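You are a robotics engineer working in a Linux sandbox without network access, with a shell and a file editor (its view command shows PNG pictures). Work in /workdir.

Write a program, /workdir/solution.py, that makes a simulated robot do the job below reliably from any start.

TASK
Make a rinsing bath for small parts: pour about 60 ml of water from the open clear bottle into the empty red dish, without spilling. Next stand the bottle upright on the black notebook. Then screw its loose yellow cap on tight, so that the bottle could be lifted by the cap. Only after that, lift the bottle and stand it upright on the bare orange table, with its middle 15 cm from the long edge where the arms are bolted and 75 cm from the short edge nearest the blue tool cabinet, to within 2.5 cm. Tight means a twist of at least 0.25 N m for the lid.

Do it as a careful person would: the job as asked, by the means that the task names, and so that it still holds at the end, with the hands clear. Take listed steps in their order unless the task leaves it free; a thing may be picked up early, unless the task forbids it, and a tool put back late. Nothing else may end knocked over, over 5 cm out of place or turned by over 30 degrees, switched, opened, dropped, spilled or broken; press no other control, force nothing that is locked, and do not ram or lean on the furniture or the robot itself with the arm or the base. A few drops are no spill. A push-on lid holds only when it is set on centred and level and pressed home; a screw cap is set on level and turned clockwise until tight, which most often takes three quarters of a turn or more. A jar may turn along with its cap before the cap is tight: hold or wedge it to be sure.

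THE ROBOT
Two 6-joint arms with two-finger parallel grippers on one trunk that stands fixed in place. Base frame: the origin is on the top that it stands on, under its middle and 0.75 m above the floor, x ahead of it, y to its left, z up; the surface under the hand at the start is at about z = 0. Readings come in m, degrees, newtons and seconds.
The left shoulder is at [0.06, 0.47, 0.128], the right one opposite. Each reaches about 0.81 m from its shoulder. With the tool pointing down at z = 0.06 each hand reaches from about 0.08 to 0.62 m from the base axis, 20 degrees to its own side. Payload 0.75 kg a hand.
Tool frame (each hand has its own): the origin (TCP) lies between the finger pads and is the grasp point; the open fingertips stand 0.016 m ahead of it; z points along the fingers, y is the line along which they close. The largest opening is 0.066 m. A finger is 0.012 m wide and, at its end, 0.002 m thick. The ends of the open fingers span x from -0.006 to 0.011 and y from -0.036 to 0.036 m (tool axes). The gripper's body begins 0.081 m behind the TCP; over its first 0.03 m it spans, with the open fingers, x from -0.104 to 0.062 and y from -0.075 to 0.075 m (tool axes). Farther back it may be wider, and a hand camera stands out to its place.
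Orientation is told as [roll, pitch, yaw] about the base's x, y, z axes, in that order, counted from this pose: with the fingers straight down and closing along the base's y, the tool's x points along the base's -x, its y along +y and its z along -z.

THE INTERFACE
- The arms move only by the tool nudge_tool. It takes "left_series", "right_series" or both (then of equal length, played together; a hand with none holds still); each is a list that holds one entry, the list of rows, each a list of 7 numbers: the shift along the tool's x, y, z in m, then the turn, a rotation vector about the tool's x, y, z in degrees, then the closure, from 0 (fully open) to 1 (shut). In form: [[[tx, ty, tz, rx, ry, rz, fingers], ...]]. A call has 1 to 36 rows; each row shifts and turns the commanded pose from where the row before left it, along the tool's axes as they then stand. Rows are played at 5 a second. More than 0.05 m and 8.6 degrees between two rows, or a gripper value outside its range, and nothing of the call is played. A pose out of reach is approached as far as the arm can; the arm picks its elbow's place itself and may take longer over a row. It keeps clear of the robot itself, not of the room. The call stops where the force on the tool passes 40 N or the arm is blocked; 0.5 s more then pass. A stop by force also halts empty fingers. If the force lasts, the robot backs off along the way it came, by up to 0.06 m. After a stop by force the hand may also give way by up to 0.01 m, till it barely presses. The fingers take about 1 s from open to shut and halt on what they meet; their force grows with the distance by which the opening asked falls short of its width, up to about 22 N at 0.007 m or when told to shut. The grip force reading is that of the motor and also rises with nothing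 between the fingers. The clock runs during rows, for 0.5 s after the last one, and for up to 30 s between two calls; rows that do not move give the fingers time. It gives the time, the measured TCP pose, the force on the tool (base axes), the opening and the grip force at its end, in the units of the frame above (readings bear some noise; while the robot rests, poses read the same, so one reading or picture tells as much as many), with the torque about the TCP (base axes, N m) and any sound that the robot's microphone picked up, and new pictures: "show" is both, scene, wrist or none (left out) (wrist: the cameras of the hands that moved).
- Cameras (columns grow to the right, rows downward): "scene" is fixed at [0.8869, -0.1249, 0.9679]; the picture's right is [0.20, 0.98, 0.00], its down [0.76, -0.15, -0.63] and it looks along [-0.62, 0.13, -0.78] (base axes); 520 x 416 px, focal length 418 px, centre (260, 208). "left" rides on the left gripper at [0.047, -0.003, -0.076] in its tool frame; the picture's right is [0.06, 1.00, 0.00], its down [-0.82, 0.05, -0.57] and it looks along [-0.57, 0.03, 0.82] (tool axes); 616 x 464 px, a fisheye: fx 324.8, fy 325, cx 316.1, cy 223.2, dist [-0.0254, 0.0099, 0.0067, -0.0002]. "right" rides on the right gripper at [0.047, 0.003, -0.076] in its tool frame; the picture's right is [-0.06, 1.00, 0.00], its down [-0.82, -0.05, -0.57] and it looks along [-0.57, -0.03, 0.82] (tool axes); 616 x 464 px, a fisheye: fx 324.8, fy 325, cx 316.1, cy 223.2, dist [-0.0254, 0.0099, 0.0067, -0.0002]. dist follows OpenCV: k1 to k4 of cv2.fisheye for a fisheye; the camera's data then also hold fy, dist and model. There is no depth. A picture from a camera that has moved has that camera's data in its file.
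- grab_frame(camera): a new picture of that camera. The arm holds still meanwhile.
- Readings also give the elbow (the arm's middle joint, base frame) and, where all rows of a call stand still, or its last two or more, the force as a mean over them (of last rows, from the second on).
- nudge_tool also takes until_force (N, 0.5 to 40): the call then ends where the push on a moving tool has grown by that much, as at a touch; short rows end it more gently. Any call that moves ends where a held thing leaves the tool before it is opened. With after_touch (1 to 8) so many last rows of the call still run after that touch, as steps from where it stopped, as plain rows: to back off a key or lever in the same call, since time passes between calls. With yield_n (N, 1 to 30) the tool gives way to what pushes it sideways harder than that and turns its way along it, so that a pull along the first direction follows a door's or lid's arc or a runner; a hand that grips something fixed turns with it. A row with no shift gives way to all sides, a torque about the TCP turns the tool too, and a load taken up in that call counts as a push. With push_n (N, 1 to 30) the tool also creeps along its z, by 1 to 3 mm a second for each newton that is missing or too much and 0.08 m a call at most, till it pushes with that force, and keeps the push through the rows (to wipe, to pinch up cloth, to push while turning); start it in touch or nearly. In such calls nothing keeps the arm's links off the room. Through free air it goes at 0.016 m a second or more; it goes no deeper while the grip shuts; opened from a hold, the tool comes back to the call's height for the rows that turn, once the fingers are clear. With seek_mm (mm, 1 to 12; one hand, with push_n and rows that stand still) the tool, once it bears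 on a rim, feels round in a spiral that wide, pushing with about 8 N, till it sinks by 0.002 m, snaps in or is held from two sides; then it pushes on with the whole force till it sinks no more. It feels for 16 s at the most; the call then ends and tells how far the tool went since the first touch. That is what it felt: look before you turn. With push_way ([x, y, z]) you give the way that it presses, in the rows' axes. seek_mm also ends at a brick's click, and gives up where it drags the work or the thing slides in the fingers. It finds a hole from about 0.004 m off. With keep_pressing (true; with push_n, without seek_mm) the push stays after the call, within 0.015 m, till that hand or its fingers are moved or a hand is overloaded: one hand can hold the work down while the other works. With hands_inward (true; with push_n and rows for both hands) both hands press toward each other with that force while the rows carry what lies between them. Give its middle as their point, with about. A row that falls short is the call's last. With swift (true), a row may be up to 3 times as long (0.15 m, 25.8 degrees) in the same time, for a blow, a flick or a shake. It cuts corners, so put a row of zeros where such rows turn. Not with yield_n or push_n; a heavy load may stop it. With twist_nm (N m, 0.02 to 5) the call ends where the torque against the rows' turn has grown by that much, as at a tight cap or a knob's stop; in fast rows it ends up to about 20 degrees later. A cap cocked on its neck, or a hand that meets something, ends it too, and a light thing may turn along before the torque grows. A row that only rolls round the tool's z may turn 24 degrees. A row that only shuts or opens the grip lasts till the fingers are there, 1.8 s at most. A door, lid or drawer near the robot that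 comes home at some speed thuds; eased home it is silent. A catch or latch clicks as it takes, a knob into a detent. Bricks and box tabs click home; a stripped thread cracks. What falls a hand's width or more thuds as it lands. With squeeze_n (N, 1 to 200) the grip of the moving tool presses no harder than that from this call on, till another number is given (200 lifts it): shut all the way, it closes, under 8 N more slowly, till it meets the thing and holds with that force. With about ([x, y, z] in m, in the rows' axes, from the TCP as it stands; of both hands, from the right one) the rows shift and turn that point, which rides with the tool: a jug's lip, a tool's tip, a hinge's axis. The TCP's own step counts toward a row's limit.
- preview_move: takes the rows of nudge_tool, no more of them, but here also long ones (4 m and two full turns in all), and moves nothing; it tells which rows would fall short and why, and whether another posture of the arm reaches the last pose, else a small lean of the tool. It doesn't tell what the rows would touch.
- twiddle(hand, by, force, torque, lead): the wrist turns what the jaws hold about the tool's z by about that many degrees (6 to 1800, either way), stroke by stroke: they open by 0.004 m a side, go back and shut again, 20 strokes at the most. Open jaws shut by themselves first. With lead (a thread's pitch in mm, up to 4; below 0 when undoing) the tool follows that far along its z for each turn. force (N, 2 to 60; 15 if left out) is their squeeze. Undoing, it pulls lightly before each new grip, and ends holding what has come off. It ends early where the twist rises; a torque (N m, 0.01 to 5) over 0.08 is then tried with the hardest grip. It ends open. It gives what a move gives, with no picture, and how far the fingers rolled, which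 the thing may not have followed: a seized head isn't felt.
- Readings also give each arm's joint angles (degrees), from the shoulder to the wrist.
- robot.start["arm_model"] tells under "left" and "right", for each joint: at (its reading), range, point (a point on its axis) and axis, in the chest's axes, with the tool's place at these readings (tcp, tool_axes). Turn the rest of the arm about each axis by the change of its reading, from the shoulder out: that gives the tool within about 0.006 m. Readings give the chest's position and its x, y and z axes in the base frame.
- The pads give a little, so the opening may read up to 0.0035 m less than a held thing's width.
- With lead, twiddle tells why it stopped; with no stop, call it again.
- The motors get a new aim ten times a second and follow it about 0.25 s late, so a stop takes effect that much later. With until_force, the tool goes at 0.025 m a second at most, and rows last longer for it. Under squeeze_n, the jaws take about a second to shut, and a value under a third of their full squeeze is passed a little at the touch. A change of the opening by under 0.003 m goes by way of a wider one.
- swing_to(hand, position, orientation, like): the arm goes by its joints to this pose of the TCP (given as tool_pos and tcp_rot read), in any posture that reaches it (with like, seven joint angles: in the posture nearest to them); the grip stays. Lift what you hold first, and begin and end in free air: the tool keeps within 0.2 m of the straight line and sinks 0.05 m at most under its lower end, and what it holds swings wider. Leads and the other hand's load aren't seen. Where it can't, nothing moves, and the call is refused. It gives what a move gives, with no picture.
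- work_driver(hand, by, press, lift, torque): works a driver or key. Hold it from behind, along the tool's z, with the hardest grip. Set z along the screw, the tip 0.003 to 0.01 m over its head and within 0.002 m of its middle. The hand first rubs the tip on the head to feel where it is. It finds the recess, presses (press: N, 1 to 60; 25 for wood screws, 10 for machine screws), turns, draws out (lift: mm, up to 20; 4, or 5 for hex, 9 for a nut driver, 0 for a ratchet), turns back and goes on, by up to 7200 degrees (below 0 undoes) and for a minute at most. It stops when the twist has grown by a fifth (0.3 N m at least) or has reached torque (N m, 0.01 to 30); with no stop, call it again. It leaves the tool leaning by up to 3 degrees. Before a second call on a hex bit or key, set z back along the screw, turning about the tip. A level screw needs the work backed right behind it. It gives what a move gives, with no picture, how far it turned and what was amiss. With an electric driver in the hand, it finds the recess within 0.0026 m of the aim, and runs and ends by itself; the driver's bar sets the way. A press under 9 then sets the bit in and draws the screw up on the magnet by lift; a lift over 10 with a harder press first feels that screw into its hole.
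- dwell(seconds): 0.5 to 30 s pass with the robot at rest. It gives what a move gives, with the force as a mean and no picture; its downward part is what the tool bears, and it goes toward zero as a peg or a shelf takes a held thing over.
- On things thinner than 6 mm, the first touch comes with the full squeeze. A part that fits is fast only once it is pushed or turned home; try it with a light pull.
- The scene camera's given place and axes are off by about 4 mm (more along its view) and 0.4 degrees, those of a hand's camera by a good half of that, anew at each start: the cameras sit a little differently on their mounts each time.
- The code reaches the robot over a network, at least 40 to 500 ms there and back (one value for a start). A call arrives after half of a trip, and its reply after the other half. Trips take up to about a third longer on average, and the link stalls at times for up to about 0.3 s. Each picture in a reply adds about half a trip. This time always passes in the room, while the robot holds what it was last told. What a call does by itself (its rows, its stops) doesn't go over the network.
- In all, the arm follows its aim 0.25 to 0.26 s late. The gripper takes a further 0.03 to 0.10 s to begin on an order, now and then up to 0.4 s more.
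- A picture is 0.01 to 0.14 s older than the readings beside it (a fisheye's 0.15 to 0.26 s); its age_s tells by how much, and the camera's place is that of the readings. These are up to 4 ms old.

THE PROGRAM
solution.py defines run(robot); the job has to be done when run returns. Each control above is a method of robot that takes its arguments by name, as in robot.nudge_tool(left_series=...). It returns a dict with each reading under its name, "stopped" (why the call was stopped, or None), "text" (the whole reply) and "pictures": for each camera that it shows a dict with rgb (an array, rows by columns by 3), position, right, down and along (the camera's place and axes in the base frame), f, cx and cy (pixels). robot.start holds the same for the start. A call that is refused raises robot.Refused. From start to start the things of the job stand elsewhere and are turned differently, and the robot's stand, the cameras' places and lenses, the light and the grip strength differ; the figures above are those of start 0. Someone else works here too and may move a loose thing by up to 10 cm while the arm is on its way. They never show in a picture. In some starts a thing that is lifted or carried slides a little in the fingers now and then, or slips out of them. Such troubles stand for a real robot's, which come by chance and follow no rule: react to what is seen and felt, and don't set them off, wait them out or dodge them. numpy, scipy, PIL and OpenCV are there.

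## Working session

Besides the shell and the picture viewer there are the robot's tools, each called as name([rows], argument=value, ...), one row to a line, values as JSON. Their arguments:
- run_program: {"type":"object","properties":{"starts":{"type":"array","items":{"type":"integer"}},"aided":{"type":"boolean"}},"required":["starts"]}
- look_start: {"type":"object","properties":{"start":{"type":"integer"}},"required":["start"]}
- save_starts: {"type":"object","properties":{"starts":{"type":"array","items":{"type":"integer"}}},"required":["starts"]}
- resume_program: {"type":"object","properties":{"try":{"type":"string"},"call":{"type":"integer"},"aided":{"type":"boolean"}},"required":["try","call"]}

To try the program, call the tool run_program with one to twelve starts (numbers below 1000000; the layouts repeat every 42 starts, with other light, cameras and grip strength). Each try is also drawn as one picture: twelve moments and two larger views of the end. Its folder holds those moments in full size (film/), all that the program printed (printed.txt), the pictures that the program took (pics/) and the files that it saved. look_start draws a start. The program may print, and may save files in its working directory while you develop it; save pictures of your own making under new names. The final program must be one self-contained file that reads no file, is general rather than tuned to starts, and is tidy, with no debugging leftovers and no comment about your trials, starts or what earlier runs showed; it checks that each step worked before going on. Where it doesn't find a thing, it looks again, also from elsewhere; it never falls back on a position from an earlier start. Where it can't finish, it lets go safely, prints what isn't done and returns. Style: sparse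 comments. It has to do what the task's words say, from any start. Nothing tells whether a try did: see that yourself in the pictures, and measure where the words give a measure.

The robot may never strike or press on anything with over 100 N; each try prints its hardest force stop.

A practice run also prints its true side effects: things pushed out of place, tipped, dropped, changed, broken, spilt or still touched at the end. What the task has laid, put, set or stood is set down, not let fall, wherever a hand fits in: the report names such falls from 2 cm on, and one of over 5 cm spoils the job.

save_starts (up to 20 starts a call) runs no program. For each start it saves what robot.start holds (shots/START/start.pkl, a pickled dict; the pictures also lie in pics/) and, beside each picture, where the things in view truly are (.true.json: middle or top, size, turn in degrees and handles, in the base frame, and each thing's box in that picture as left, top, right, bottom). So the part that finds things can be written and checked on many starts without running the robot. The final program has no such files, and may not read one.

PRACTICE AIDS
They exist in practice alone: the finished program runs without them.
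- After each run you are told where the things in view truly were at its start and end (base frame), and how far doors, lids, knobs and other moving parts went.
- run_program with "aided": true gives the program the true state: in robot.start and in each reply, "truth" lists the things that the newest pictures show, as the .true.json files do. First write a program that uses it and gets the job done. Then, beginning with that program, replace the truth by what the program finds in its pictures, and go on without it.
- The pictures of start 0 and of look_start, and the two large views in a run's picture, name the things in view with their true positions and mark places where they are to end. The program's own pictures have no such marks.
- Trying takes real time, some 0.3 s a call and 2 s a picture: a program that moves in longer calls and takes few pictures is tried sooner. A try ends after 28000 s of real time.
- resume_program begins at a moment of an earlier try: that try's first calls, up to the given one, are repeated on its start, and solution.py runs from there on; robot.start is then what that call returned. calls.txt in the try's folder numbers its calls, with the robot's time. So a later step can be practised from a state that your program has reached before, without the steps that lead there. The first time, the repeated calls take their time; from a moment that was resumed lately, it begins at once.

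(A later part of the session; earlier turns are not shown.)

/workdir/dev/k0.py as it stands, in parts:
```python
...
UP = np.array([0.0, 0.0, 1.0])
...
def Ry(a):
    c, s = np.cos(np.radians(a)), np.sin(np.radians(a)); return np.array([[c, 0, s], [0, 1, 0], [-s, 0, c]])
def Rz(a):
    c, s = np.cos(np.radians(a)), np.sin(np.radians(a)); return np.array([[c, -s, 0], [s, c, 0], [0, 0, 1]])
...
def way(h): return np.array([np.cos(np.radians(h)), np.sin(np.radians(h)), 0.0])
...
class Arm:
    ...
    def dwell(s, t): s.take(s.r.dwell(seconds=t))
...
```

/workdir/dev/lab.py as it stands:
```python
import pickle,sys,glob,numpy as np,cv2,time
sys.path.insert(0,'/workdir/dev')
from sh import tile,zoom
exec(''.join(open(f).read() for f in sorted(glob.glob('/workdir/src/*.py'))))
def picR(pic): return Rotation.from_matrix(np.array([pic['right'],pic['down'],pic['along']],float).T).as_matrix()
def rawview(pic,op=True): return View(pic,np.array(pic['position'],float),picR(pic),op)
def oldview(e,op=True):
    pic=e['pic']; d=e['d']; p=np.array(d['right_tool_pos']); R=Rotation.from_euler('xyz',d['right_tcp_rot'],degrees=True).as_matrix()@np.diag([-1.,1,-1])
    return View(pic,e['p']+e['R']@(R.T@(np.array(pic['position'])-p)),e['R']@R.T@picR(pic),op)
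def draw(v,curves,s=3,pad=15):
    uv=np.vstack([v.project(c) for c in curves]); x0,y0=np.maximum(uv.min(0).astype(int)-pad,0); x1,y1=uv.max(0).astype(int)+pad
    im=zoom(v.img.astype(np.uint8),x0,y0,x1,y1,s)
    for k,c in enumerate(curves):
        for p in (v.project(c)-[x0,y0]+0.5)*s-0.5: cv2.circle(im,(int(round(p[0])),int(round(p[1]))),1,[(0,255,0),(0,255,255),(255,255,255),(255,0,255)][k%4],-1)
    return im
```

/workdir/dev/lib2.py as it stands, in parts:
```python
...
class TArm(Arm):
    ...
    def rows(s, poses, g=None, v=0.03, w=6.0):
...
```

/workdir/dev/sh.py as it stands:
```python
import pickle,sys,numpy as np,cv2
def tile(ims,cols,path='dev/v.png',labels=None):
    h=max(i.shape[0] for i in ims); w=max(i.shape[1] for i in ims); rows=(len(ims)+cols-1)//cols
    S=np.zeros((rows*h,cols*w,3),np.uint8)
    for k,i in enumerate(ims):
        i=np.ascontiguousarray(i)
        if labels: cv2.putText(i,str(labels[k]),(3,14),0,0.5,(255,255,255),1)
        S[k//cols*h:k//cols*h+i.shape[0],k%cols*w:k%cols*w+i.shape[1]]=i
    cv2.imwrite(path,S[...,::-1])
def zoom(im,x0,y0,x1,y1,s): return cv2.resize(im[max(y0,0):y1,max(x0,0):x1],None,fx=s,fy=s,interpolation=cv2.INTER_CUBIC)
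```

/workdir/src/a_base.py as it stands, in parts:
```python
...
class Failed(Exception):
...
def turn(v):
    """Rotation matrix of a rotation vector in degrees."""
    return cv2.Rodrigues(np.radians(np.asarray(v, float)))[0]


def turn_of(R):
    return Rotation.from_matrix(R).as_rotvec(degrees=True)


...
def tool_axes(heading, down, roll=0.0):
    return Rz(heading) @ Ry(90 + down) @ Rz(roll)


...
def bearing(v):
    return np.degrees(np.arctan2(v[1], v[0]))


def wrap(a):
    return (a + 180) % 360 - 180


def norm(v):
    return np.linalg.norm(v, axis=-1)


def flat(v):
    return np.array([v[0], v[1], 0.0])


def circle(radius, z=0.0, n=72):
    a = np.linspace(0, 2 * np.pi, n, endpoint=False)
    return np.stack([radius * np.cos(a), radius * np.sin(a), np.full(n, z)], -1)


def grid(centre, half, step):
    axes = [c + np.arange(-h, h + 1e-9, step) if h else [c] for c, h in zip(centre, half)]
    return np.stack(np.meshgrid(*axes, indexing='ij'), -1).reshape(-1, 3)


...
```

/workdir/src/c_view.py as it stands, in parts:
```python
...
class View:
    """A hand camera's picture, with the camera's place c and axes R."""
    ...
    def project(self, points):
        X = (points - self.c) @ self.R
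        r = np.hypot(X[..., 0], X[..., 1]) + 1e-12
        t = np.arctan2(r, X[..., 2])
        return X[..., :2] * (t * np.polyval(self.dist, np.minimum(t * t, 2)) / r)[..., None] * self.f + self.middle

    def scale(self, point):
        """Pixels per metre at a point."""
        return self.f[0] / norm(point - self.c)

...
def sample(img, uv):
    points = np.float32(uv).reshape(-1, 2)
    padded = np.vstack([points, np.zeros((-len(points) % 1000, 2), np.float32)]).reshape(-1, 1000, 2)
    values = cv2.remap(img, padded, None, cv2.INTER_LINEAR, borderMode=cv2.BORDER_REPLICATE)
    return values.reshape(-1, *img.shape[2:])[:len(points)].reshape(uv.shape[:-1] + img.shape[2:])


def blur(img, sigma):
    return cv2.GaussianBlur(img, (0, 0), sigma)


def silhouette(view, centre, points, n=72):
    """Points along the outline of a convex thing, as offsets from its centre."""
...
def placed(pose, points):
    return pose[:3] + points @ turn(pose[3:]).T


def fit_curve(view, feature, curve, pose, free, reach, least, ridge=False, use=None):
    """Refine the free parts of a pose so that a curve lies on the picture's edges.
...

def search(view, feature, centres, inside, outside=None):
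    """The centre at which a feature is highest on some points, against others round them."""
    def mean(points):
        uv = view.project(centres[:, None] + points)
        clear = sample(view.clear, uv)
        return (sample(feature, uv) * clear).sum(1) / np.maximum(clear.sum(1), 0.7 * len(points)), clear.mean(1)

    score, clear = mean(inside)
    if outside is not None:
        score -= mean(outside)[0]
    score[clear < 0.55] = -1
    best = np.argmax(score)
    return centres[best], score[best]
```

View /workdir/dev/v.png

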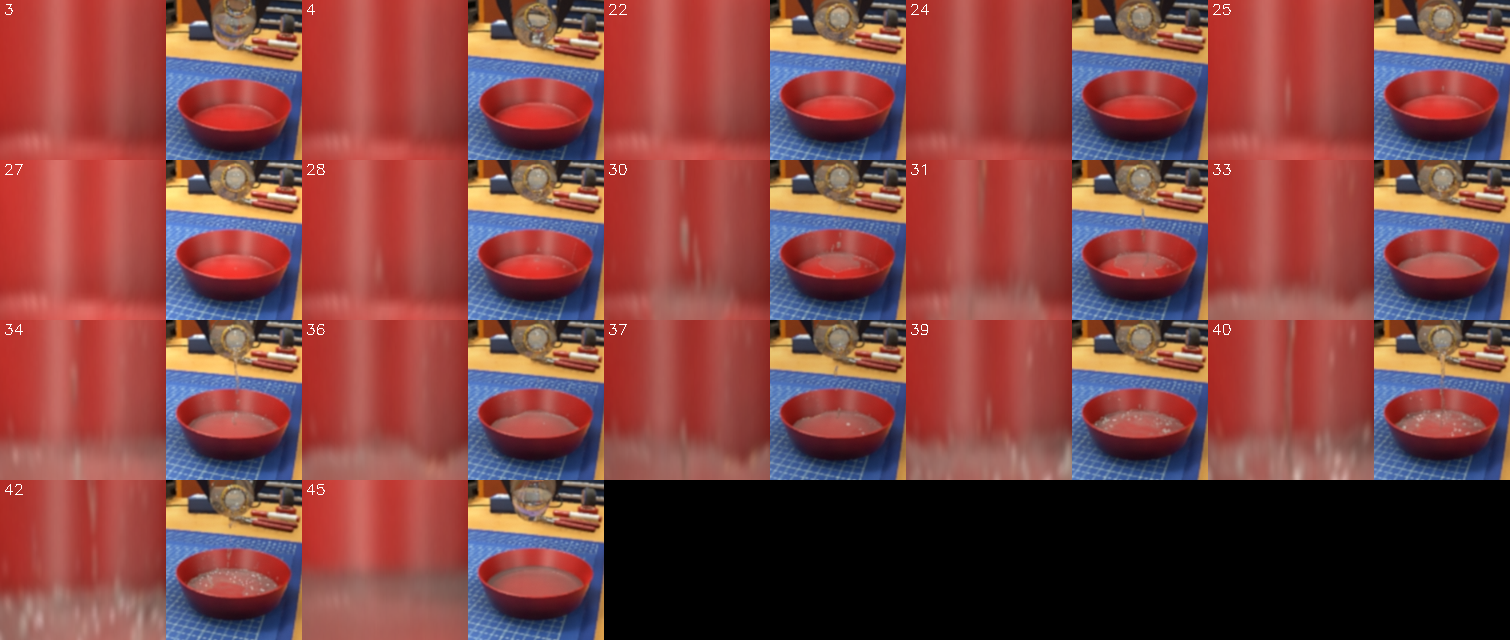

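```bash
cd /workdir; cat > src/b_arm.py <<'E'

# ---------------------------------------------------------------- arms

UPPER_ARM = np.array([0.0595, 0.0, 0.3])
FOREARM, HAND = 0.3, 0.1997
STIFFNESS = np.array([100, 200, 400, 30, 60, 10.4])  # N m per radian
MOVING_JOINTS = [0, 1, 3, 4, 5, 6]


def camera_pose(picture):
    axes = np.array([picture['right'], picture['down'], picture['along']], float).T
    return np.array(picture['position'], float), Rotation.from_matrix(axes).as_matrix()


class Arm:
    """Moves one arm by aims in joint space, corrected for its joint offsets and its sag."""

    def __init__(self, robot, side):
        self.robot, self.side = robot, side
        model = robot.start['arm_model'][side]
        self.shoulder = np.array(model['point'][1]) + robot.start['chest position']
        self.range = np.array(model['range'])[MOVING_JOINTS]
        self.offset, self.lift = np.zeros(6), 0.0
        self.q = np.array([0, -20, 90, 0, 100, 0.0])
        if side == 'right':
            self.q = np.array(robot.start['right_joint angles'])[MOVING_JOINTS]
        self.read(robot.start)
        self.closure = 0.0
        self.closure = 0.0 if self.width > 0.063 else 1.0 if self.reply[side + '_grip_force'] > 5 else 1 - self.width / 0.066  #D
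        p, R = self.forward(self.q)
        c, axes = camera_pose(robot.start['pictures'][side]) if side in robot.start['pictures'] else camera_pose(robot.grab_frame(camera=side)['pictures'][side])  #D
        #R c, axes = camera_pose(robot.start['pictures'][side])
        self.read_mount = self.mount = (R.T @ (c - p), R.T @ axes)
        self.home = self.q.copy()
        self.resync()

    def forward(self, q):
        swing = Rz(q[0])
        fore = swing @ Ry(q[1] + q[2])
        R = fore @ Rz(q[3]) @ Ry(q[4]) @ Rz(q[5])
        return self.shoulder + swing @ Ry(q[1]) @ UPPER_ARM + fore[:, 2] * FOREARM + R[:, 2] * HAND, R

    def inverse(self, p, R, near):
        wrist = p - R[:, 2] * HAND - self.shoulder
        far, upper = norm(wrist), norm(UPPER_ARM)

        def corner(a, b):
            return np.degrees(np.arccos(np.clip((a * a + far * far - b * b) / (2 * a * far), -1, 1)))

        lean = np.degrees(np.arccos(wrist[2] / far))
        q2 = lean - corner(upper, FOREARM) - np.degrees(np.arctan2(UPPER_ARM[0], UPPER_ARM[2]))
        fore = lean + corner(FOREARM, upper)
        M = (Rz(bearing(wrist)) @ Ry(fore)).T @ R
        a, b, c = bearing(M[:, 2]), np.degrees(np.arccos(np.clip(M[2, 2], -1, 1))), bearing([-M[2, 0], M[2, 1]])
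        steps = [wrap(np.array(w) - near[3:]) for w in ((a, b, c), (a + 180, -b, c + 180))]
        return np.r_[bearing(wrist), q2, fore - q2, near[3:] + min(steps, key=lambda s: np.abs(s).sum())]

    def pose(self, q):
        p, R = self.forward(q)
        return p + UP * self.lift, R

    def solve(self, p, R, near=None):
        return self.inverse(p - UP * self.lift, R, self.goal if near is None else near)

    def margin(self, q):
        """Degrees left to the nearest joint limit."""
        q = q - self.offset
        return min(np.minimum(q - self.range[:, 0], self.range[:, 1] - q).min(), q[2] - 20)

    def read(self, reply):
        self.reply = reply
        R = Rotation.from_euler('xyz', reply[self.side + '_tcp_rot'], degrees=True).as_matrix() @ Ry(180)
        self.q = self.inverse(np.array(reply[self.side + '_tool_pos']), R, self.q)
        self.width = reply[self.side + '_width']
        self.p, self.R = self.pose(self.q + self.offset)

    def resync(self):
        self.sent, self.goal, self.trim = self.q.copy(), self.q + self.offset, np.zeros(6)

    @property
    def aim(self):
        return self.pose(self.goal)

    def line(self, poses, step=0.03, swing=6.0):
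        q, (p0, R0), path = self.goal, self.aim, []
        for p1, R1 in poses:
            spin = turn_of(R0.T @ R1)
            n = max(1, int(np.ceil(max(norm(p1 - p0) / step, norm(spin) / swing) - 1e-6)))
            for u in np.arange(1, n + 1) / n:
                q = self.solve(p0 + (p1 - p0) * u, R0 @ turn(spin * u), q)
                path.append(q)
            p0, R0 = p1, R1
        return path

    def arc(self, *stations, step=0.03, swing=7.0):
        path = []
        for a, b in zip((self.goal,) + stations, stations):
            poses = [self.forward(a + (b - a) * u) for u in np.linspace(0, 1, 9)]
            n = 8 * max(max(norm(s[0] - r[0]) / step, norm(turn_of(r[1].T @ s[1])) / swing)
                        for r, s in zip(poses, poses[1:]))
            n = int(max(n, np.abs(b - a).max() / (1.5 * swing))) + 1
            path += [a + (b - a) * i / n for i in range(1, n + 1)]
        return path

    def play(self, path, **options):
        """Follow a path of joint angles. False if the robot stopped on the way."""
        if min(self.margin(q) for q in path) < -1:
            note('LIMIT', [q for q in path if self.margin(q) < -1][0])  #D
            raise Failed('a pose is out of reach')
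        for first in range(0, len(path), 36):
            rows, (p0, R0) = [], self.forward(self.sent)
            for q in path[first:first + 36]:
                self.goal, self.sent = q, q - self.offset + self.trim
                p1, R1 = self.forward(self.sent)
                rows.append([float(x) for x in (*(R0.T @ (p1 - p0)), *turn_of(R0.T @ R1), self.closure)])
                p0, R0 = p1, R1
            self.read(self.robot.nudge_tool(**{self.side + '_series': [rows]}, **options))
            self.say('  .', len(rows))  #D
            if self.reply['stopped']:
                self.resync()
                return False
        return True

    def follow(self, path):
        if not self.play(path):
            raise Failed('the arm was stopped on its way')

    def go(self, p, R=None, step=0.03, swing=6.0):
        self.follow(self.line([(p, self.aim[1] if R is None else R)], step, swing))

    def settle(self, tries=2, within=0.0015):
        for _ in range(tries):
            p, R = self.aim
            if norm(p - self.p) < within and norm(turn_of(self.R.T @ R)) < 0.6:
                break
            self.trim += self.goal - self.offset - self.q
            self.play([self.goal])

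    def grip(self, closure):
        self.closure = closure
        self.play([self.goal])

    def wait(self, seconds):
        self.read(self.robot.dwell(seconds=seconds))

    def picture(self):
        """A new picture and the joint angles at which it was taken."""
        reply = self.robot.grab_frame(camera=self.side)  #D
        picture = reply['pictures'][self.side]  #D
        #R picture = self.robot.grab_frame(camera=self.side)['pictures'][self.side]
        c, axes = camera_pose(picture)
        R = axes @ self.read_mount[1].T
        self.q = self.inverse(c - R @ self.read_mount[0], R, self.q)
        self.p, self.R = self.pose(self.q + self.offset)
        self.keep(picture, reply.get('truth'))  #D
        return picture, self.q

    def camera(self, q):
        p, R = self.pose(q + self.offset)
        return p + R @ self.mount[0], R @ self.mount[1]

    def look(self):
        picture, q = self.picture()
        return View(picture, *self.camera(q), self.closure < 0.1)

    def keep(self, picture, truth):  #D
        with open('log.pkl', 'ab') as f: pickle.dump(dict(side=self.side, pic=picture, q=self.q, cam=self.camera(self.q), p=self.p, R=self.R, truth=truth, closure=self.closure, t=self.reply['t'], offset=self.offset, lift=self.lift, mount=self.mount), f)  #D
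        NOTES.append(0) if NOTES else note('start')  #D
        note('  pic', len(NOTES) - 2, self.side, *[(t['name'][-6:], t['centre'], t.get('yaw'), t.get('tilt')) for t in truth or [] if t['name'] in ('water bottle', 'lid')])  #D

    def say(self, *tag):  #D
        d = self.reply; p, R = self.aim; s = self.side  #D
        extra = [l for l in d['text'].split('\n') if not l.startswith(('left_', 'right_', 'chest', 't:', 'right joints', 'left joints', 'stops so far'))]  #D
        note(*tag, s[0], 't', d['t'], 'p', self.p, 'e', np.round((p - self.p) * 1000, 1), np.round(turn_of(R @ self.R.T), 1), 'q', self.q.round(1), 'F', d[s + '_ft_force'], 'Tz', d[s + '_ft_torque'][2], 'w', self.width, d[s + '_grip_force'], d['stopped'] or '', *extra)  #D

E
cat > src/d_find.py <<'E'

# ---------------------------------------------------------------- finding things

DISH_RADIUS, DISH_TOP = 0.064, 0.041
CAP_RADIUS, CAP_HEIGHT = 0.0157, 0.013
RING_RADIUS, RING_HEIGHT, BOTTLE_HEIGHT = 0.015, 0.2035, 0.213
BOOK_HALF, BOOK_TOP, BOOK_THICK = np.array([0.0525, 0.074]), 0.019, 0.011
CAP = np.vstack([circle(r, z) for r, z in ((0.0157, 0), (0.0157, 0.0113), (0.0152, 0.0125), (0.014, 0.013))])


def fit_dish(view, pose, free=range(5), reach=12):
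    pose, seen, fits = fit_curve(view, view.img[..., 0] - view.img[..., 1], circle(DISH_RADIUS), pose, free, reach, 3)
    note('    dish', pose, round(seen, 2), round(fits, 2))  #D
    return pose if seen > 0.55 and fits > 0.7 else None


def find_dish(view, near, half, rise=0.0):
    """Pose of the dish's rim."""
    centres = grid(near, [half, half, rise], 0.006)
    inside = np.vstack([circle(0.055, n=16), circle(0.03, n=6)])
    centre, score = search(view, blur(np.clip(view.red(), 0, 0.3), 2), centres, inside, circle(0.078, 0.004, 16))
    note('    dish search', centre, round(score, 2))  #D
    return fit_dish(view, np.r_[centre, 0, 0, 0]) if score > 0.1 else None


def fit_cap(view, centre, free=range(3), reach=8):
    pose, seen, fits = fit_curve(view, view.yellow(), lambda pose: silhouette(view, pose[:3], CAP),
                                 np.r_[centre, 0, 0, 0], free, reach, 0.008)
    note('    cap', pose[:3], round(seen, 2), round(fits, 2))  #D
    return pose[:3] if seen > 0.6 and fits > 0.65 else None


def find_cap(view, near, half):
    """Middle of the cap's underside."""
    inside = np.vstack([circle(0.012, 0.011, 10), circle(0.005, 0.011, 3)])
    centre, score = search(view, blur(view.yellow(), 1), grid(near, [half, half, 0], 0.003), inside,
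                           circle(0.026, 0.007, 12))
    note('    cap search', centre, round(score, 2))  #D
    return fit_cap(view, centre, (0, 1)) if score > 0.08 else None


def ring_band(view, centre):
    width = max(0.8, 0.0008 * view.scale(centre))
    yellow = view.yellow()
    return blur(yellow, width) - blur(yellow, 4 * width)


def fit_ring(view, centre, free=range(3), reach=8, tilt=np.zeros(3), use=None):
    pose, seen, fits = fit_curve(view, ring_band(view, centre), circle(RING_RADIUS), np.r_[centre, tilt], free,
                                 reach, 0.02, True, use)
    note('    ring', pose[:3], round(seen, 2), round(fits, 2))  #D
    return pose[:3] if seen > 0.3 and fits > 0.45 else None


def find_ring(view, near, half, rise=0.0, free=(0, 1)):
    """Middle of the yellow ring on the bottle's neck."""
    band = np.clip(ring_band(view, near), -0.05, 0.08)
    centre, score = search(view, band, grid(near, [half, half, rise], 0.002), circle(RING_RADIUS, n=24))
    note('    ring search', centre, round(score, 3))  #D
    return fit_ring(view, centre, free, 5) if score > 0.03 else None


def rectangle(half, z=0.0, n=6):
    corners = np.array([(1, 1), (-1, 1), (-1, -1), (1, -1), (1, 1)]) * half
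    at = np.arange(4 * n) / n
    return np.stack([np.interp(at, range(5), corners[:, 0]), np.interp(at, range(5), corners[:, 1]), 0 * at + z], 1)


def fit_book(view, pose):
    box = np.vstack([rectangle(BOOK_HALF, z, 1) for z in (0, -BOOK_THICK)])

    def outline(pose):
        R = turn(pose[3:])
        return silhouette(view, pose[:3], box @ R.T) @ R

    pose, seen, fits = fit_curve(view, view.grey(), outline, pose, (0, 1, 5), 12, 0.02)
    note('    book', pose, round(seen, 2), round(fits, 2))  #D
    return pose if seen > 0.5 and fits > 0.4 else None


def find_book(view, near, half):
    """Pose of the notebook's cover."""
    grey = blur(np.clip(view.grey(), 0.45, 0.8), 2)
    inside = np.vstack([rectangle(BOOK_HALF - 0.01, n=4), rectangle(BOOK_HALF / 2, n=1)])
    outside, centres = rectangle(BOOK_HALF + 0.018, n=4), grid(near, [half, half, 0], 0.008)
    (centre, score), yaw = max(((search(view, grey, centres, inside @ Rz(a).T, outside @ Rz(a).T), a)
                                for a in range(0, 180, 12)), key=lambda found: found[0][1])
    note('    book search', centre, yaw, round(score, 2))  #D
    return fit_book(view, np.r_[centre, 0, 0, yaw]) if score > 0.15 else None

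E
cat >> dev/lab.py <<'E'
def load(path):
    out=[]
    with open(path,'rb') as f:
        while True:
            try: out.append(pickle.load(f))
            except EOFError: return out
def note(*a):
    if VERB: print(*a)
VERB=False
import lab as _lab
def verbose(v=True):
    global VERB; VERB=v
class Fake:
    def __init__(s,start): s.start=start
def start_of(n): return pickle.load(open(f'/workdir/shots/{n}/start.pkl','rb'))
def logview(e): return View(e['pic'],*e['cam'],e['closure']<0.1)
E
cat > dev/d3.py <<'E'
from lab import *
verbose()
n=int(sys.argv[1]); L=pickle.load(open(glob.glob(f'runs/00[67]_start{n}/log.pkl')[0],'rb'))
arm=Arm(Fake(start_of(n%42)),'right'); print(arm.q, arm.reply['right_joint angles'], arm.mount[0])
T={t['name']:t for e in L for t in (e['truth'] or [])}
for k in ('water bottle','red parts dish','notebook','lid'): print(T.get(k))
ims=[]
for i,e in enumerate(L[:9]):
    v=rawview(e['pic']); print(i); t=time.time()
    d=find_dish(v,[0.27,-0.35,DISH_TOP],0.24); c=find_cap(v,[0.1,-0.28,0],0.2); b=find_book(v,[0.4,-0.3,BOOK_TOP],0.22); r=find_ring(v,np.array([0.08,-0.17,RING_HEIGHT]),0.2)
    im=v.img.astype(np.uint8)
    for cur in ([placed(d,circle(DISH_RADIUS))] if d is not None else [])+([c+circle(0.016,0.007)] if c is not None else [])+([placed(b,rectangle(BOOK_HALF,n=12))] if b is not None else [])+([r+circle(0.02,n=16)] if r is not None else []):
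        for p in v.project(cur): cv2.circle(im,tuple(np.int32(p.round())),1,(0,255,0),-1)
    ims.append(cv2.resize(im,None,fx=0.8,fy=0.8)); print(round(time.time()-t,1))
tile(ims,3,labels=list(range(9)))
E
python dev/d3.py 16
```

```text
[ 35.6829 -15.8591  88.7908  -0.0728 107.4869  35.5605] [35.6, -15.9, 0.0, 88.8, 0.0, 107.5, 35.5] [ 0.047   0.0028 -0.0761]
None
None
None
None
0
    dish search [ 0.24  -0.374  0.041] 0.3
    dish [ 0.2393 -0.3728  0.0377  2.1916 -0.6082  0.    ] 1.0 1.0
    cap search [ 0.182 -0.429  0.   ] 0.26
    cap [ 0.1775 -0.4286  0.    ] 1.0 0.4
    book search [ 0.484 -0.296  0.019] 156 0.27
    book [  0.4899  -0.2976   0.019    0.       0.     152.0755] 1.0 0.67
    ring search [ 0.238  -0.224   0.2035] 0.025
0.4
1
    dish search [ 0.24  -0.362  0.041] 0.3
    dish [ 0.242  -0.3582  0.0403 -0.3944 -0.6805  0.    ] 1.0 1.0
    cap search [ 0.182 -0.414  0.   ] 0.24
    cap [ 0.1808 -0.4142  0.    ] 1.0 0.39
    book search [ 0.492 -0.28   0.019] 156 0.27
    book [  0.4944  -0.2806   0.019    0.       0.     153.2695] 1.0 0.69
    ring search [ 0.216  -0.356   0.2035] 0.02
0.3
2
    dish search [ 0.24  -0.356  0.041] 0.29
    dish [ 0.2419 -0.3581  0.0409 -1.6765 -1.6101  0.    ] 0.85 1.0
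    cap search [ 0.176 -0.411  0.   ] 0.25
    cap [ 0.1794 -0.414   0.    ] 1.0 0.39
    book search [ 0.332 -0.08   0.019] 84 0.36
    book [ 0.3323 -0.0818  0.019   0.      0.     80.4253] 0.43 0.29
    ring search [ 0.21   -0.34    0.2035] 0.023
0.3
3
    dish search [ 0.246 -0.356  0.041] 0.3
    dish [ 0.2436 -0.3581  0.0409 -0.9985 -0.7877  0.    ] 1.0 1.0
    cap search [ 0.182 -0.411  0.   ] 0.24
    cap [ 0.1821 -0.4136  0.    ] 1.0 0.38
    book search [ 0.492 -0.28   0.019] 156 0.27
    book [  0.4977  -0.2814   0.019    0.       0.     152.3989] 1.0 0.78
    ring search [ 0.222  -0.314   0.2035] 0.023
0.3
4
    dish search [ 0.246 -0.356  0.041] 0.3
    dish [ 0.2455 -0.3572  0.039   2.0533 -2.3788  0.    ] 0.89 1.0
    cap search [ 0.185 -0.411  0.   ] 0.26
    cap [ 0.1843 -0.4126  0.    ] 1.0 0.39
    book search [ 0.556 -0.368  0.019] 84 0.34
    book [ 0.557  -0.3651  0.019   0.      0.     96.0585] 0.49 0.74
    ring search [ 0.232  -0.192   0.2035] 0.024
0.3
5
    dish search [ 0.252 -0.344  0.041] 0.29
    dish [ 0.2508 -0.3432  0.0441  0.2087 -3.1568  0.    ] 1.0 1.0
    cap search [ 0.194 -0.402  0.   ] 0.26
    cap [ 0.1896 -0.3985  0.    ] 1.0 0.38
    book search [ 0.532 -0.52   0.019] 84 0.35
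    book [ 0.5244 -0.5194  0.019   0.      0.     68.2748] 0.51 0.22
    ring search [ 0.102  -0.072   0.2035] 0.039
    ring [ 0.1026 -0.0719  0.2035] 0.69 0.8
0.3
6
    dish search [ 0.246 -0.332  0.041] 0.28
    dish [ 0.2493 -0.3358  0.0432  0.7788 -2.812   0.    ] 1.0 1.0
    cap search [ 0.185 -0.384  0.   ] 0.19
    cap [ 0.1859 -0.3901  0.    ] 1.0 0.35
    book search [ 0.508 -0.28   0.019] 120 0.22
    book [  0.5081  -0.2616   0.019    0.       0.     152.5623] 0.43 0.94
    ring search [ 0.104  -0.06    0.2035] 0.031
    ring [ 0.1029 -0.0607  0.2035] 1.0 0.78
0.3
7
    dish search [ 0.24  -0.338  0.041] 0.27
    dish [ 0.2463 -0.3379  0.043   0.5424 -3.048   0.    ] 0.89 1.0
    cap search [ 0.242 -0.423  0.   ] 0.19
    cap [ 0.2514 -0.431   0.    ] 0.33 0.67
    book search [ 0.508 -0.264  0.019] 144 0.26
    book [  0.5102  -0.268    0.019    0.       0.     149.5193] 1.0 0.74
    ring search [ 0.104  -0.06    0.2035] 0.04
    ring [ 0.103  -0.061   0.2035] 1.0 0.78
0.4
8
    dish search [ 0.258 -0.338  0.041] 0.15
    dish [ 0.2563 -0.3519  0.0404 -0.463  -5.333   0.    ] 0.49 1.0
    cap search [ 0.191 -0.306  0.   ] 0.21
    cap [ 0.1861 -0.3094  0.    ] 1.0 0.24
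    book search [ 0.604 -0.28   0.019] 72 0.34
    book [ 0.5785 -0.2756  0.019   0.      0.     81.0297] 0.65 0.11
    ring search [ 0.116  -0.084   0.2035] 0.034
    ring [ 0.1151 -0.0842  0.2035] 1.0 0.58
0.3
```

View /workdir/dev/v.png

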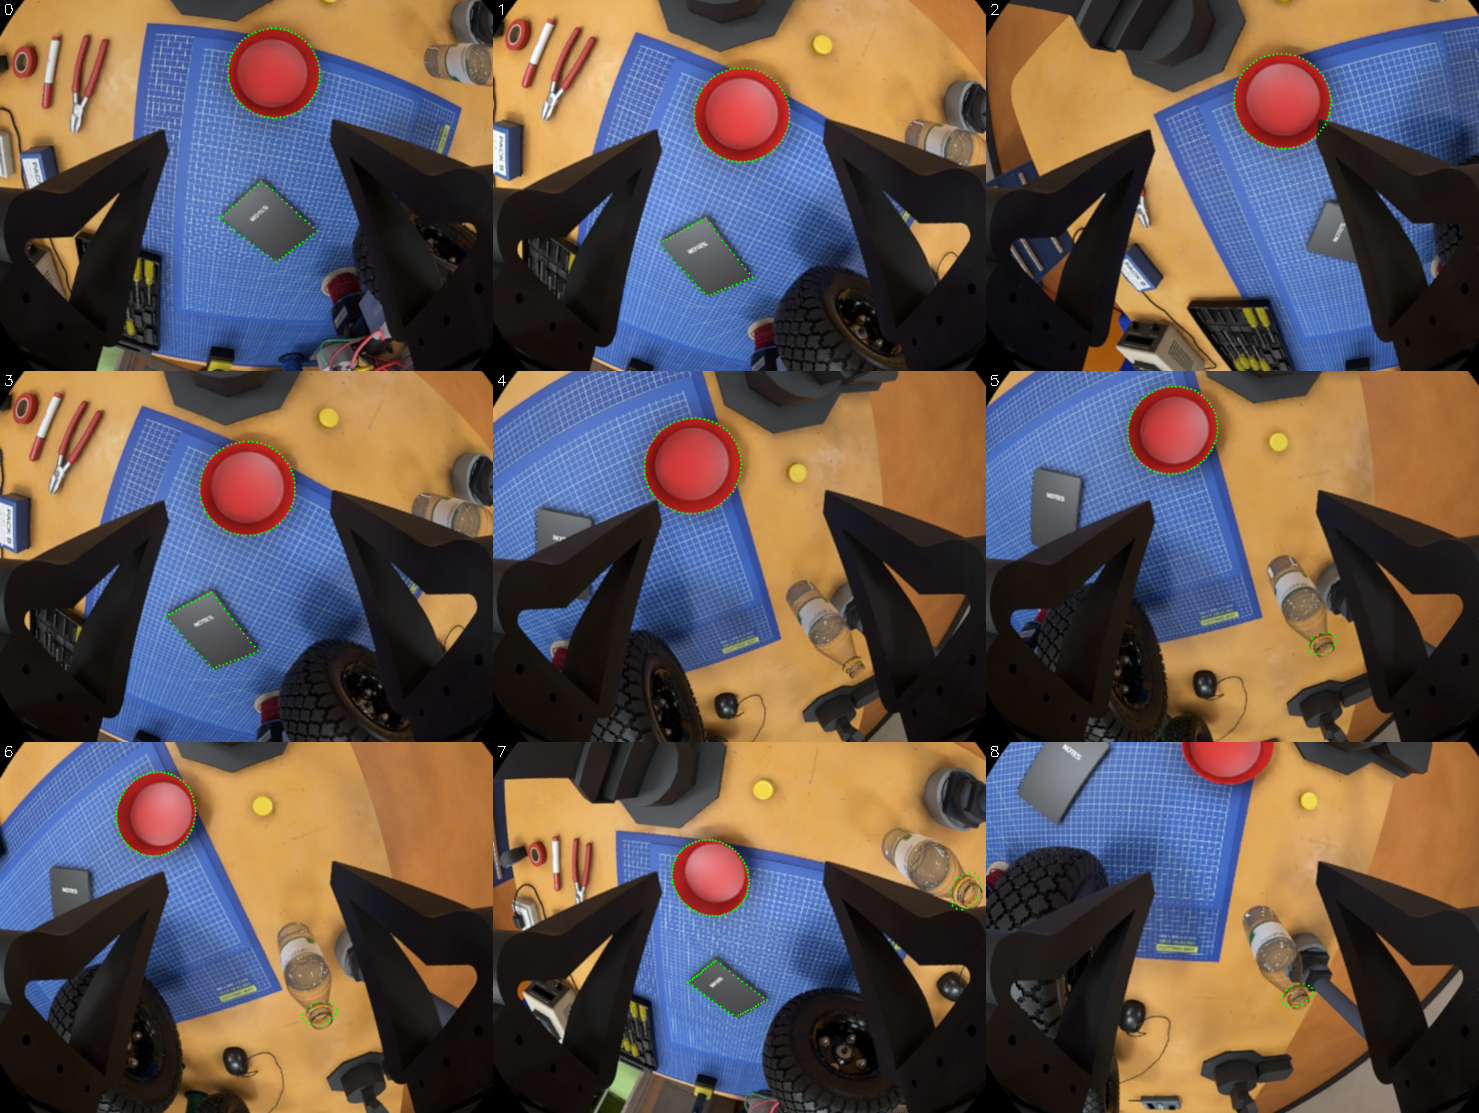

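```bash
cd /workdir; python - <<'E'
import re
s=open('src/c_view.py').read()
a=s.index('def search(')
s=s[:a]+'''def search(view, feature, centres, inside, outside=None):
    """The centre at which a feature is highest on some points, against others round them."""
    def mean(points):
        uv = view.project(centres[:, None] + points)
        clear = sample(view.clear, uv)
        return (sample(feature, uv) * clear).sum(1) / (clear.sum(1) + 1e-6), clear.mean(1)

    score, clear = mean(inside)
    if outside is not None:
        around, clear_around = mean(outside)
        score, clear = score - around, np.minimum(clear, clear_around + 0.1)
    score = np.where(clear > 0.55, score * np.minimum(clear + 0.2, 1), -1)
    best = np.argmax(score)
    return centres[best], score[best]

'''
open('src/c_view.py','w').write(s)
s=open('src/d_find.py').read()
s=s.replace('''    centre, score = search(view, blur(view.yellow(), 1), grid(near, [half, half, 0], 0.003), inside,
                           circle(0.026, 0.007, 12))''','''    yellow, (r, g, b) = view.yellow(), cv2.split(view.img)
    table = np.median(np.r_[0.2, yellow[(r > 1.15 * g) & (g > 1.3 * b) & (r < 1.6 * g) & (view.clear > 0)]])
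    centre, score = search(view, blur(np.clip(yellow - table, 0, 0.15), 1), grid(near, [half, half, 0], 0.003), inside,
                           circle(0.026, 0.007, 12))''').replace('if score > 0.08 else','if score > 0.05 else')
open('src/d_find.py','w').write(s)
E
cat > dev/d4.py <<'E'
from lab import *
rows=[]
for n in range(46):
    st=start_of(n); v=rawview(st['pictures']['right']); r,g,b=cv2.split(v.img)
    m=(r > 1.15 * g) & (g > 1.3 * b) & (r < 1.6 * g)&(v.clear>0); mb=(b>1.4*r)&(b>80)
    d=find_dish(v,[0.27,-0.35,DISH_TOP],0.24); bk=find_book(v,[0.4,-0.3,BOOK_TOP],0.2)
    bc=np.median(sample(v.img,v.project(placed(bk,rectangle(BOOK_HALF*0.7)))),0) if bk is not None else None
    print(n,np.median(v.img[m],0),np.median(v.img[mb],0),bc,None if d is None else d[:3].round(3),None if bk is None else bk[[0,1,5]].round(3))
E
python dev/d4.py | cut -c1-150
```

```text
0 [240. 177.  91.] [ 97. 127. 185.] None [ 0.264 -0.321  0.042] None
1 [234. 185. 109.] [ 85. 122. 199.] [58.6152 58.5469 59.8281] None [ 0.296 -0.203 -0.619]
2 [218. 166.  92.] [ 97. 124. 184.] [143.6201 139.4434 133.0718] None [ 0.399 -0.324  7.708]
3 [219. 160.  87.] [ 83. 112. 173.] [133.2759 132.2773 129.3853] [ 0.229 -0.365  0.037] [  0.401  -0.338 127.037]
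4 [254. 202. 120.] [106. 143. 223.] [120.0156 120.2891 121.2891] [ 0.257 -0.298  0.044] [ 0.407 -0.251 10.304]
5 [242. 184. 107.] [ 97. 132. 207.] [71.6865 71.8701 71.3652] [ 0.275 -0.413  0.04 ] [  0.459  -0.213 140.554]
6 [254. 195. 108.] [ 96. 134. 212.] [132.2988 134.2207 134.0635] [ 0.233 -0.345  0.041] [ 0.475 -0.39  19.689]
7 [234. 160.  83.] [ 86. 106. 156.] None None None
8 [215. 160.  82.] [ 88. 121. 181.] [71.3486 71.0303 66.4092] None [  0.391  -0.211 119.848]
9 [235. 174.  97.] [ 97. 123. 177.] None [ 0.219 -0.337  0.04 ] None
10 [246. 177.  96.] [ 97. 122. 181.] [78.1855 71.6543 64.9668] None [  0.401  -0.256 130.961]
11 [229. 174.  98.] [ 96. 128. 192.] [110.4385 108.4385 102.0645] [ 0.218 -0.367  0.04 ] [ 0.414 -0.256 59.656]
12 [213. 160.  89.] [ 81. 112. 180.] None [ 0.314 -0.407  0.041] None
13 [255. 196. 106.] [103. 139. 216.] [168.5742 166.7012 164.3242] [ 0.279 -0.424  0.042] [ 0.474 -0.379 47.211]
14 [246. 175.  93.] [ 97. 126. 188.] [155.4458 150.7134 144.2188] None [ 0.358 -0.35  39.907]
15 [235. 178. 105.] [ 91. 126. 204.] [137.3242 140.1328 146.6367] [ 0.246 -0.361  0.041] [ 0.457 -0.372 42.598]
16 [221. 166.  93.] [ 84. 117. 189.] [108.8594 111.4658 114.4321] [ 0.249 -0.365  0.04 ] [  0.503  -0.293 152.064]
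17 [254. 194. 114.] [103. 134. 211.] None None None
18 [231. 175.  97.] [ 89. 119. 180.] [125.5312 122.9141 114.6562] None [ 0.392 -0.341 57.601]
19 [243. 175.  90.] [ 93. 120. 181.] [86.2607 82.041  76.3018] [ 0.235 -0.377  0.041] [ 0.402 -0.245 71.608]
20 [249. 185.  99.] [ 98. 136. 208.] [134.4209 135.4648 131.0273] None [ 0.344 -0.387 78.623]
21 [218. 166.  93.] [ 83. 116. 186.] None [ 0.265 -0.294  0.043] None
22 [236. 182. 104.] [106. 143. 213.] [124.3965 124.4258 120.1914] None [ 0.39  -0.226 25.775]
23 [248. 184. 102.] [106. 142. 211.] [119.6465 116.2051 109.2227] None [ 0.389 -0.292 40.25 ]
24 [224. 168.  95.] [ 88. 121. 190.] [125.3579 125.9346 125.4517] None [  0.42   -0.387 131.661]
25 [195. 151.  87.] [ 76. 102. 154.] [78.5996 76.6094 72.1094] None [ 0.355 -0.256 17.528]
26 [227. 173. 100.] [ 88. 123. 194.] [142.1387 144.6387 148.9824] None [ 0.409 -0.383 89.07 ]
27 [248. 186. 102.] [ 93. 124. 191.] [68.4492 66.     63.1465] None [ 0.399 -0.259 72.8  ]
28 [219. 162.  87.] [ 86. 116. 176.] [61.9287 59.6943 56.8198] None [ 0.402 -0.241 30.158]
29 [202. 151.  82.] [ 79. 112. 176.] [71.002  71.2832 70.9121] None [  0.405  -0.264 106.983]
30 [249. 190. 108.] [104. 134. 197.] None [ 0.298 -0.309  0.049] None
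31 [247. 196. 110.] [ 94. 138. 221.] [119.7344 131.7339 135.8633] None [  0.474  -0.329 149.538]
32 [217. 161.  88.] [ 78. 105. 162.] [101.3071  99.4922  95.2554] None [ 0.43  -0.365 96.87 ]
33 [205. 150.  82.] [ 80. 110. 171.] [103.7793 104.6006 103.7793] [ 0.284 -0.292  0.037] [  0.468  -0.287 121.764]
34 [240. 190. 110.] [103. 136. 204.] [147.0156 143.5459 139.4834] [ 0.243 -0.394  0.041] [ 0.417 -0.295 47.098]
35 [241. 182.  99.] [ 95. 130. 194.] None None None
36 [237. 167.  82.] [ 91. 117. 171.] [64.6802 58.9546 52.0254] None [  0.426  -0.203 161.011]
37 [215. 167.  96.] [ 93. 125. 190.] [140.1465 139.3965 138.2949] [ 0.269 -0.237  0.036] [ 0.482 -0.272 35.701]
38 [233. 168.  88.] [ 84. 111. 168.] [105.7026 101.0137  94.9258] None [ 0.442 -0.407 89.775]
39 [235. 180. 102.] [ 92. 131. 210.] [140.4941 145.5723 149.0195] [ 0.227 -0.336  0.044] [  0.472  -0.385 150.37 ]
40 [227. 175. 100.] [ 86. 121. 192.] [63.9873 63.9551 62.0488] None [  0.339  -0.231 152.895]
41 [230. 175. 100.] [ 94. 126. 194.] [103.627  102.4805 101.8047] None [  0.43   -0.272 137.343]
42 [232. 186. 113.] [ 98. 142. 224.] [141.375  151.3965 154.3926] [ 0.258 -0.314  0.041] [  0.462  -0.29  166.305]
43 [232. 175. 101.] [114. 158. 243.] [ 98.4727 100.3242 101.7275] None [ 0.282 -0.221 -0.384]
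44 [248. 164.  82.] [ 94. 112. 163.] None None None
45 [228. 171.  96.] [ 91. 122. 186.] [131.3438 129.3438 126.5938] None [  0.394  -0.334 122.777]
```

```bash
cd /workdir; cat > dev/build.py <<'E'
import sys,glob,re
files=sorted(glob.glob('/workdir/src/*.py')); extra=[a for a in sys.argv[1:] if a.endswith('.py')]
s=''.join(open(f).read() for f in files+extra)
if 'final' in sys.argv:
    s='\n'.join(re.sub(r'#R ','',l) for l in s.split('\n') if not l.rstrip().endswith('#D'))
    s=re.sub(r'\n{4,}','\n\n\n',s); s=re.sub(r'\n{3,}( +\S)',r'\n\n\1',s); s=re.sub(r'\n\n(# -{20})',r'\n\n\n\1',s); s=re.sub(r'\n{4,}','\n\n\n',s); s=s.rstrip()+'\n'
compile(s,'solution.py','exec'); open('/workdir/solution.py','w').write(s); print(len(s.split('\n')),'lines')
E
cat > dev/g1.py <<'E'

def run(robot):
    a = Arm(robot, 'right')
    for r, h, z, dn, ro in [(0.28, -70, 0.33, 100, 0), (0.33, -95, 0.33, 100, 0), (0.22, 15, 0.33, 103, 0), (0.2, 35, 0.28, 105, 0), (0.34, 25, 0.33, 90, -140), (0.3, 55, 0.35, 100, -60), (0.24, 75, 0.33, 100, 60), (0.22, 82, 0.35, 100, 0), (0.2, 100, 0.37, 100, 0)]:
        a.follow(a.arc(a.solve(flat(a.shoulder) + way(h) * r + UP * z, tool_axes(h, dn, ro), np.array([h, 0, 90, 0, 100, ro]))))
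        a.look()
E
python dev/build.py dev/g1.py
```

```text
491 lines
```

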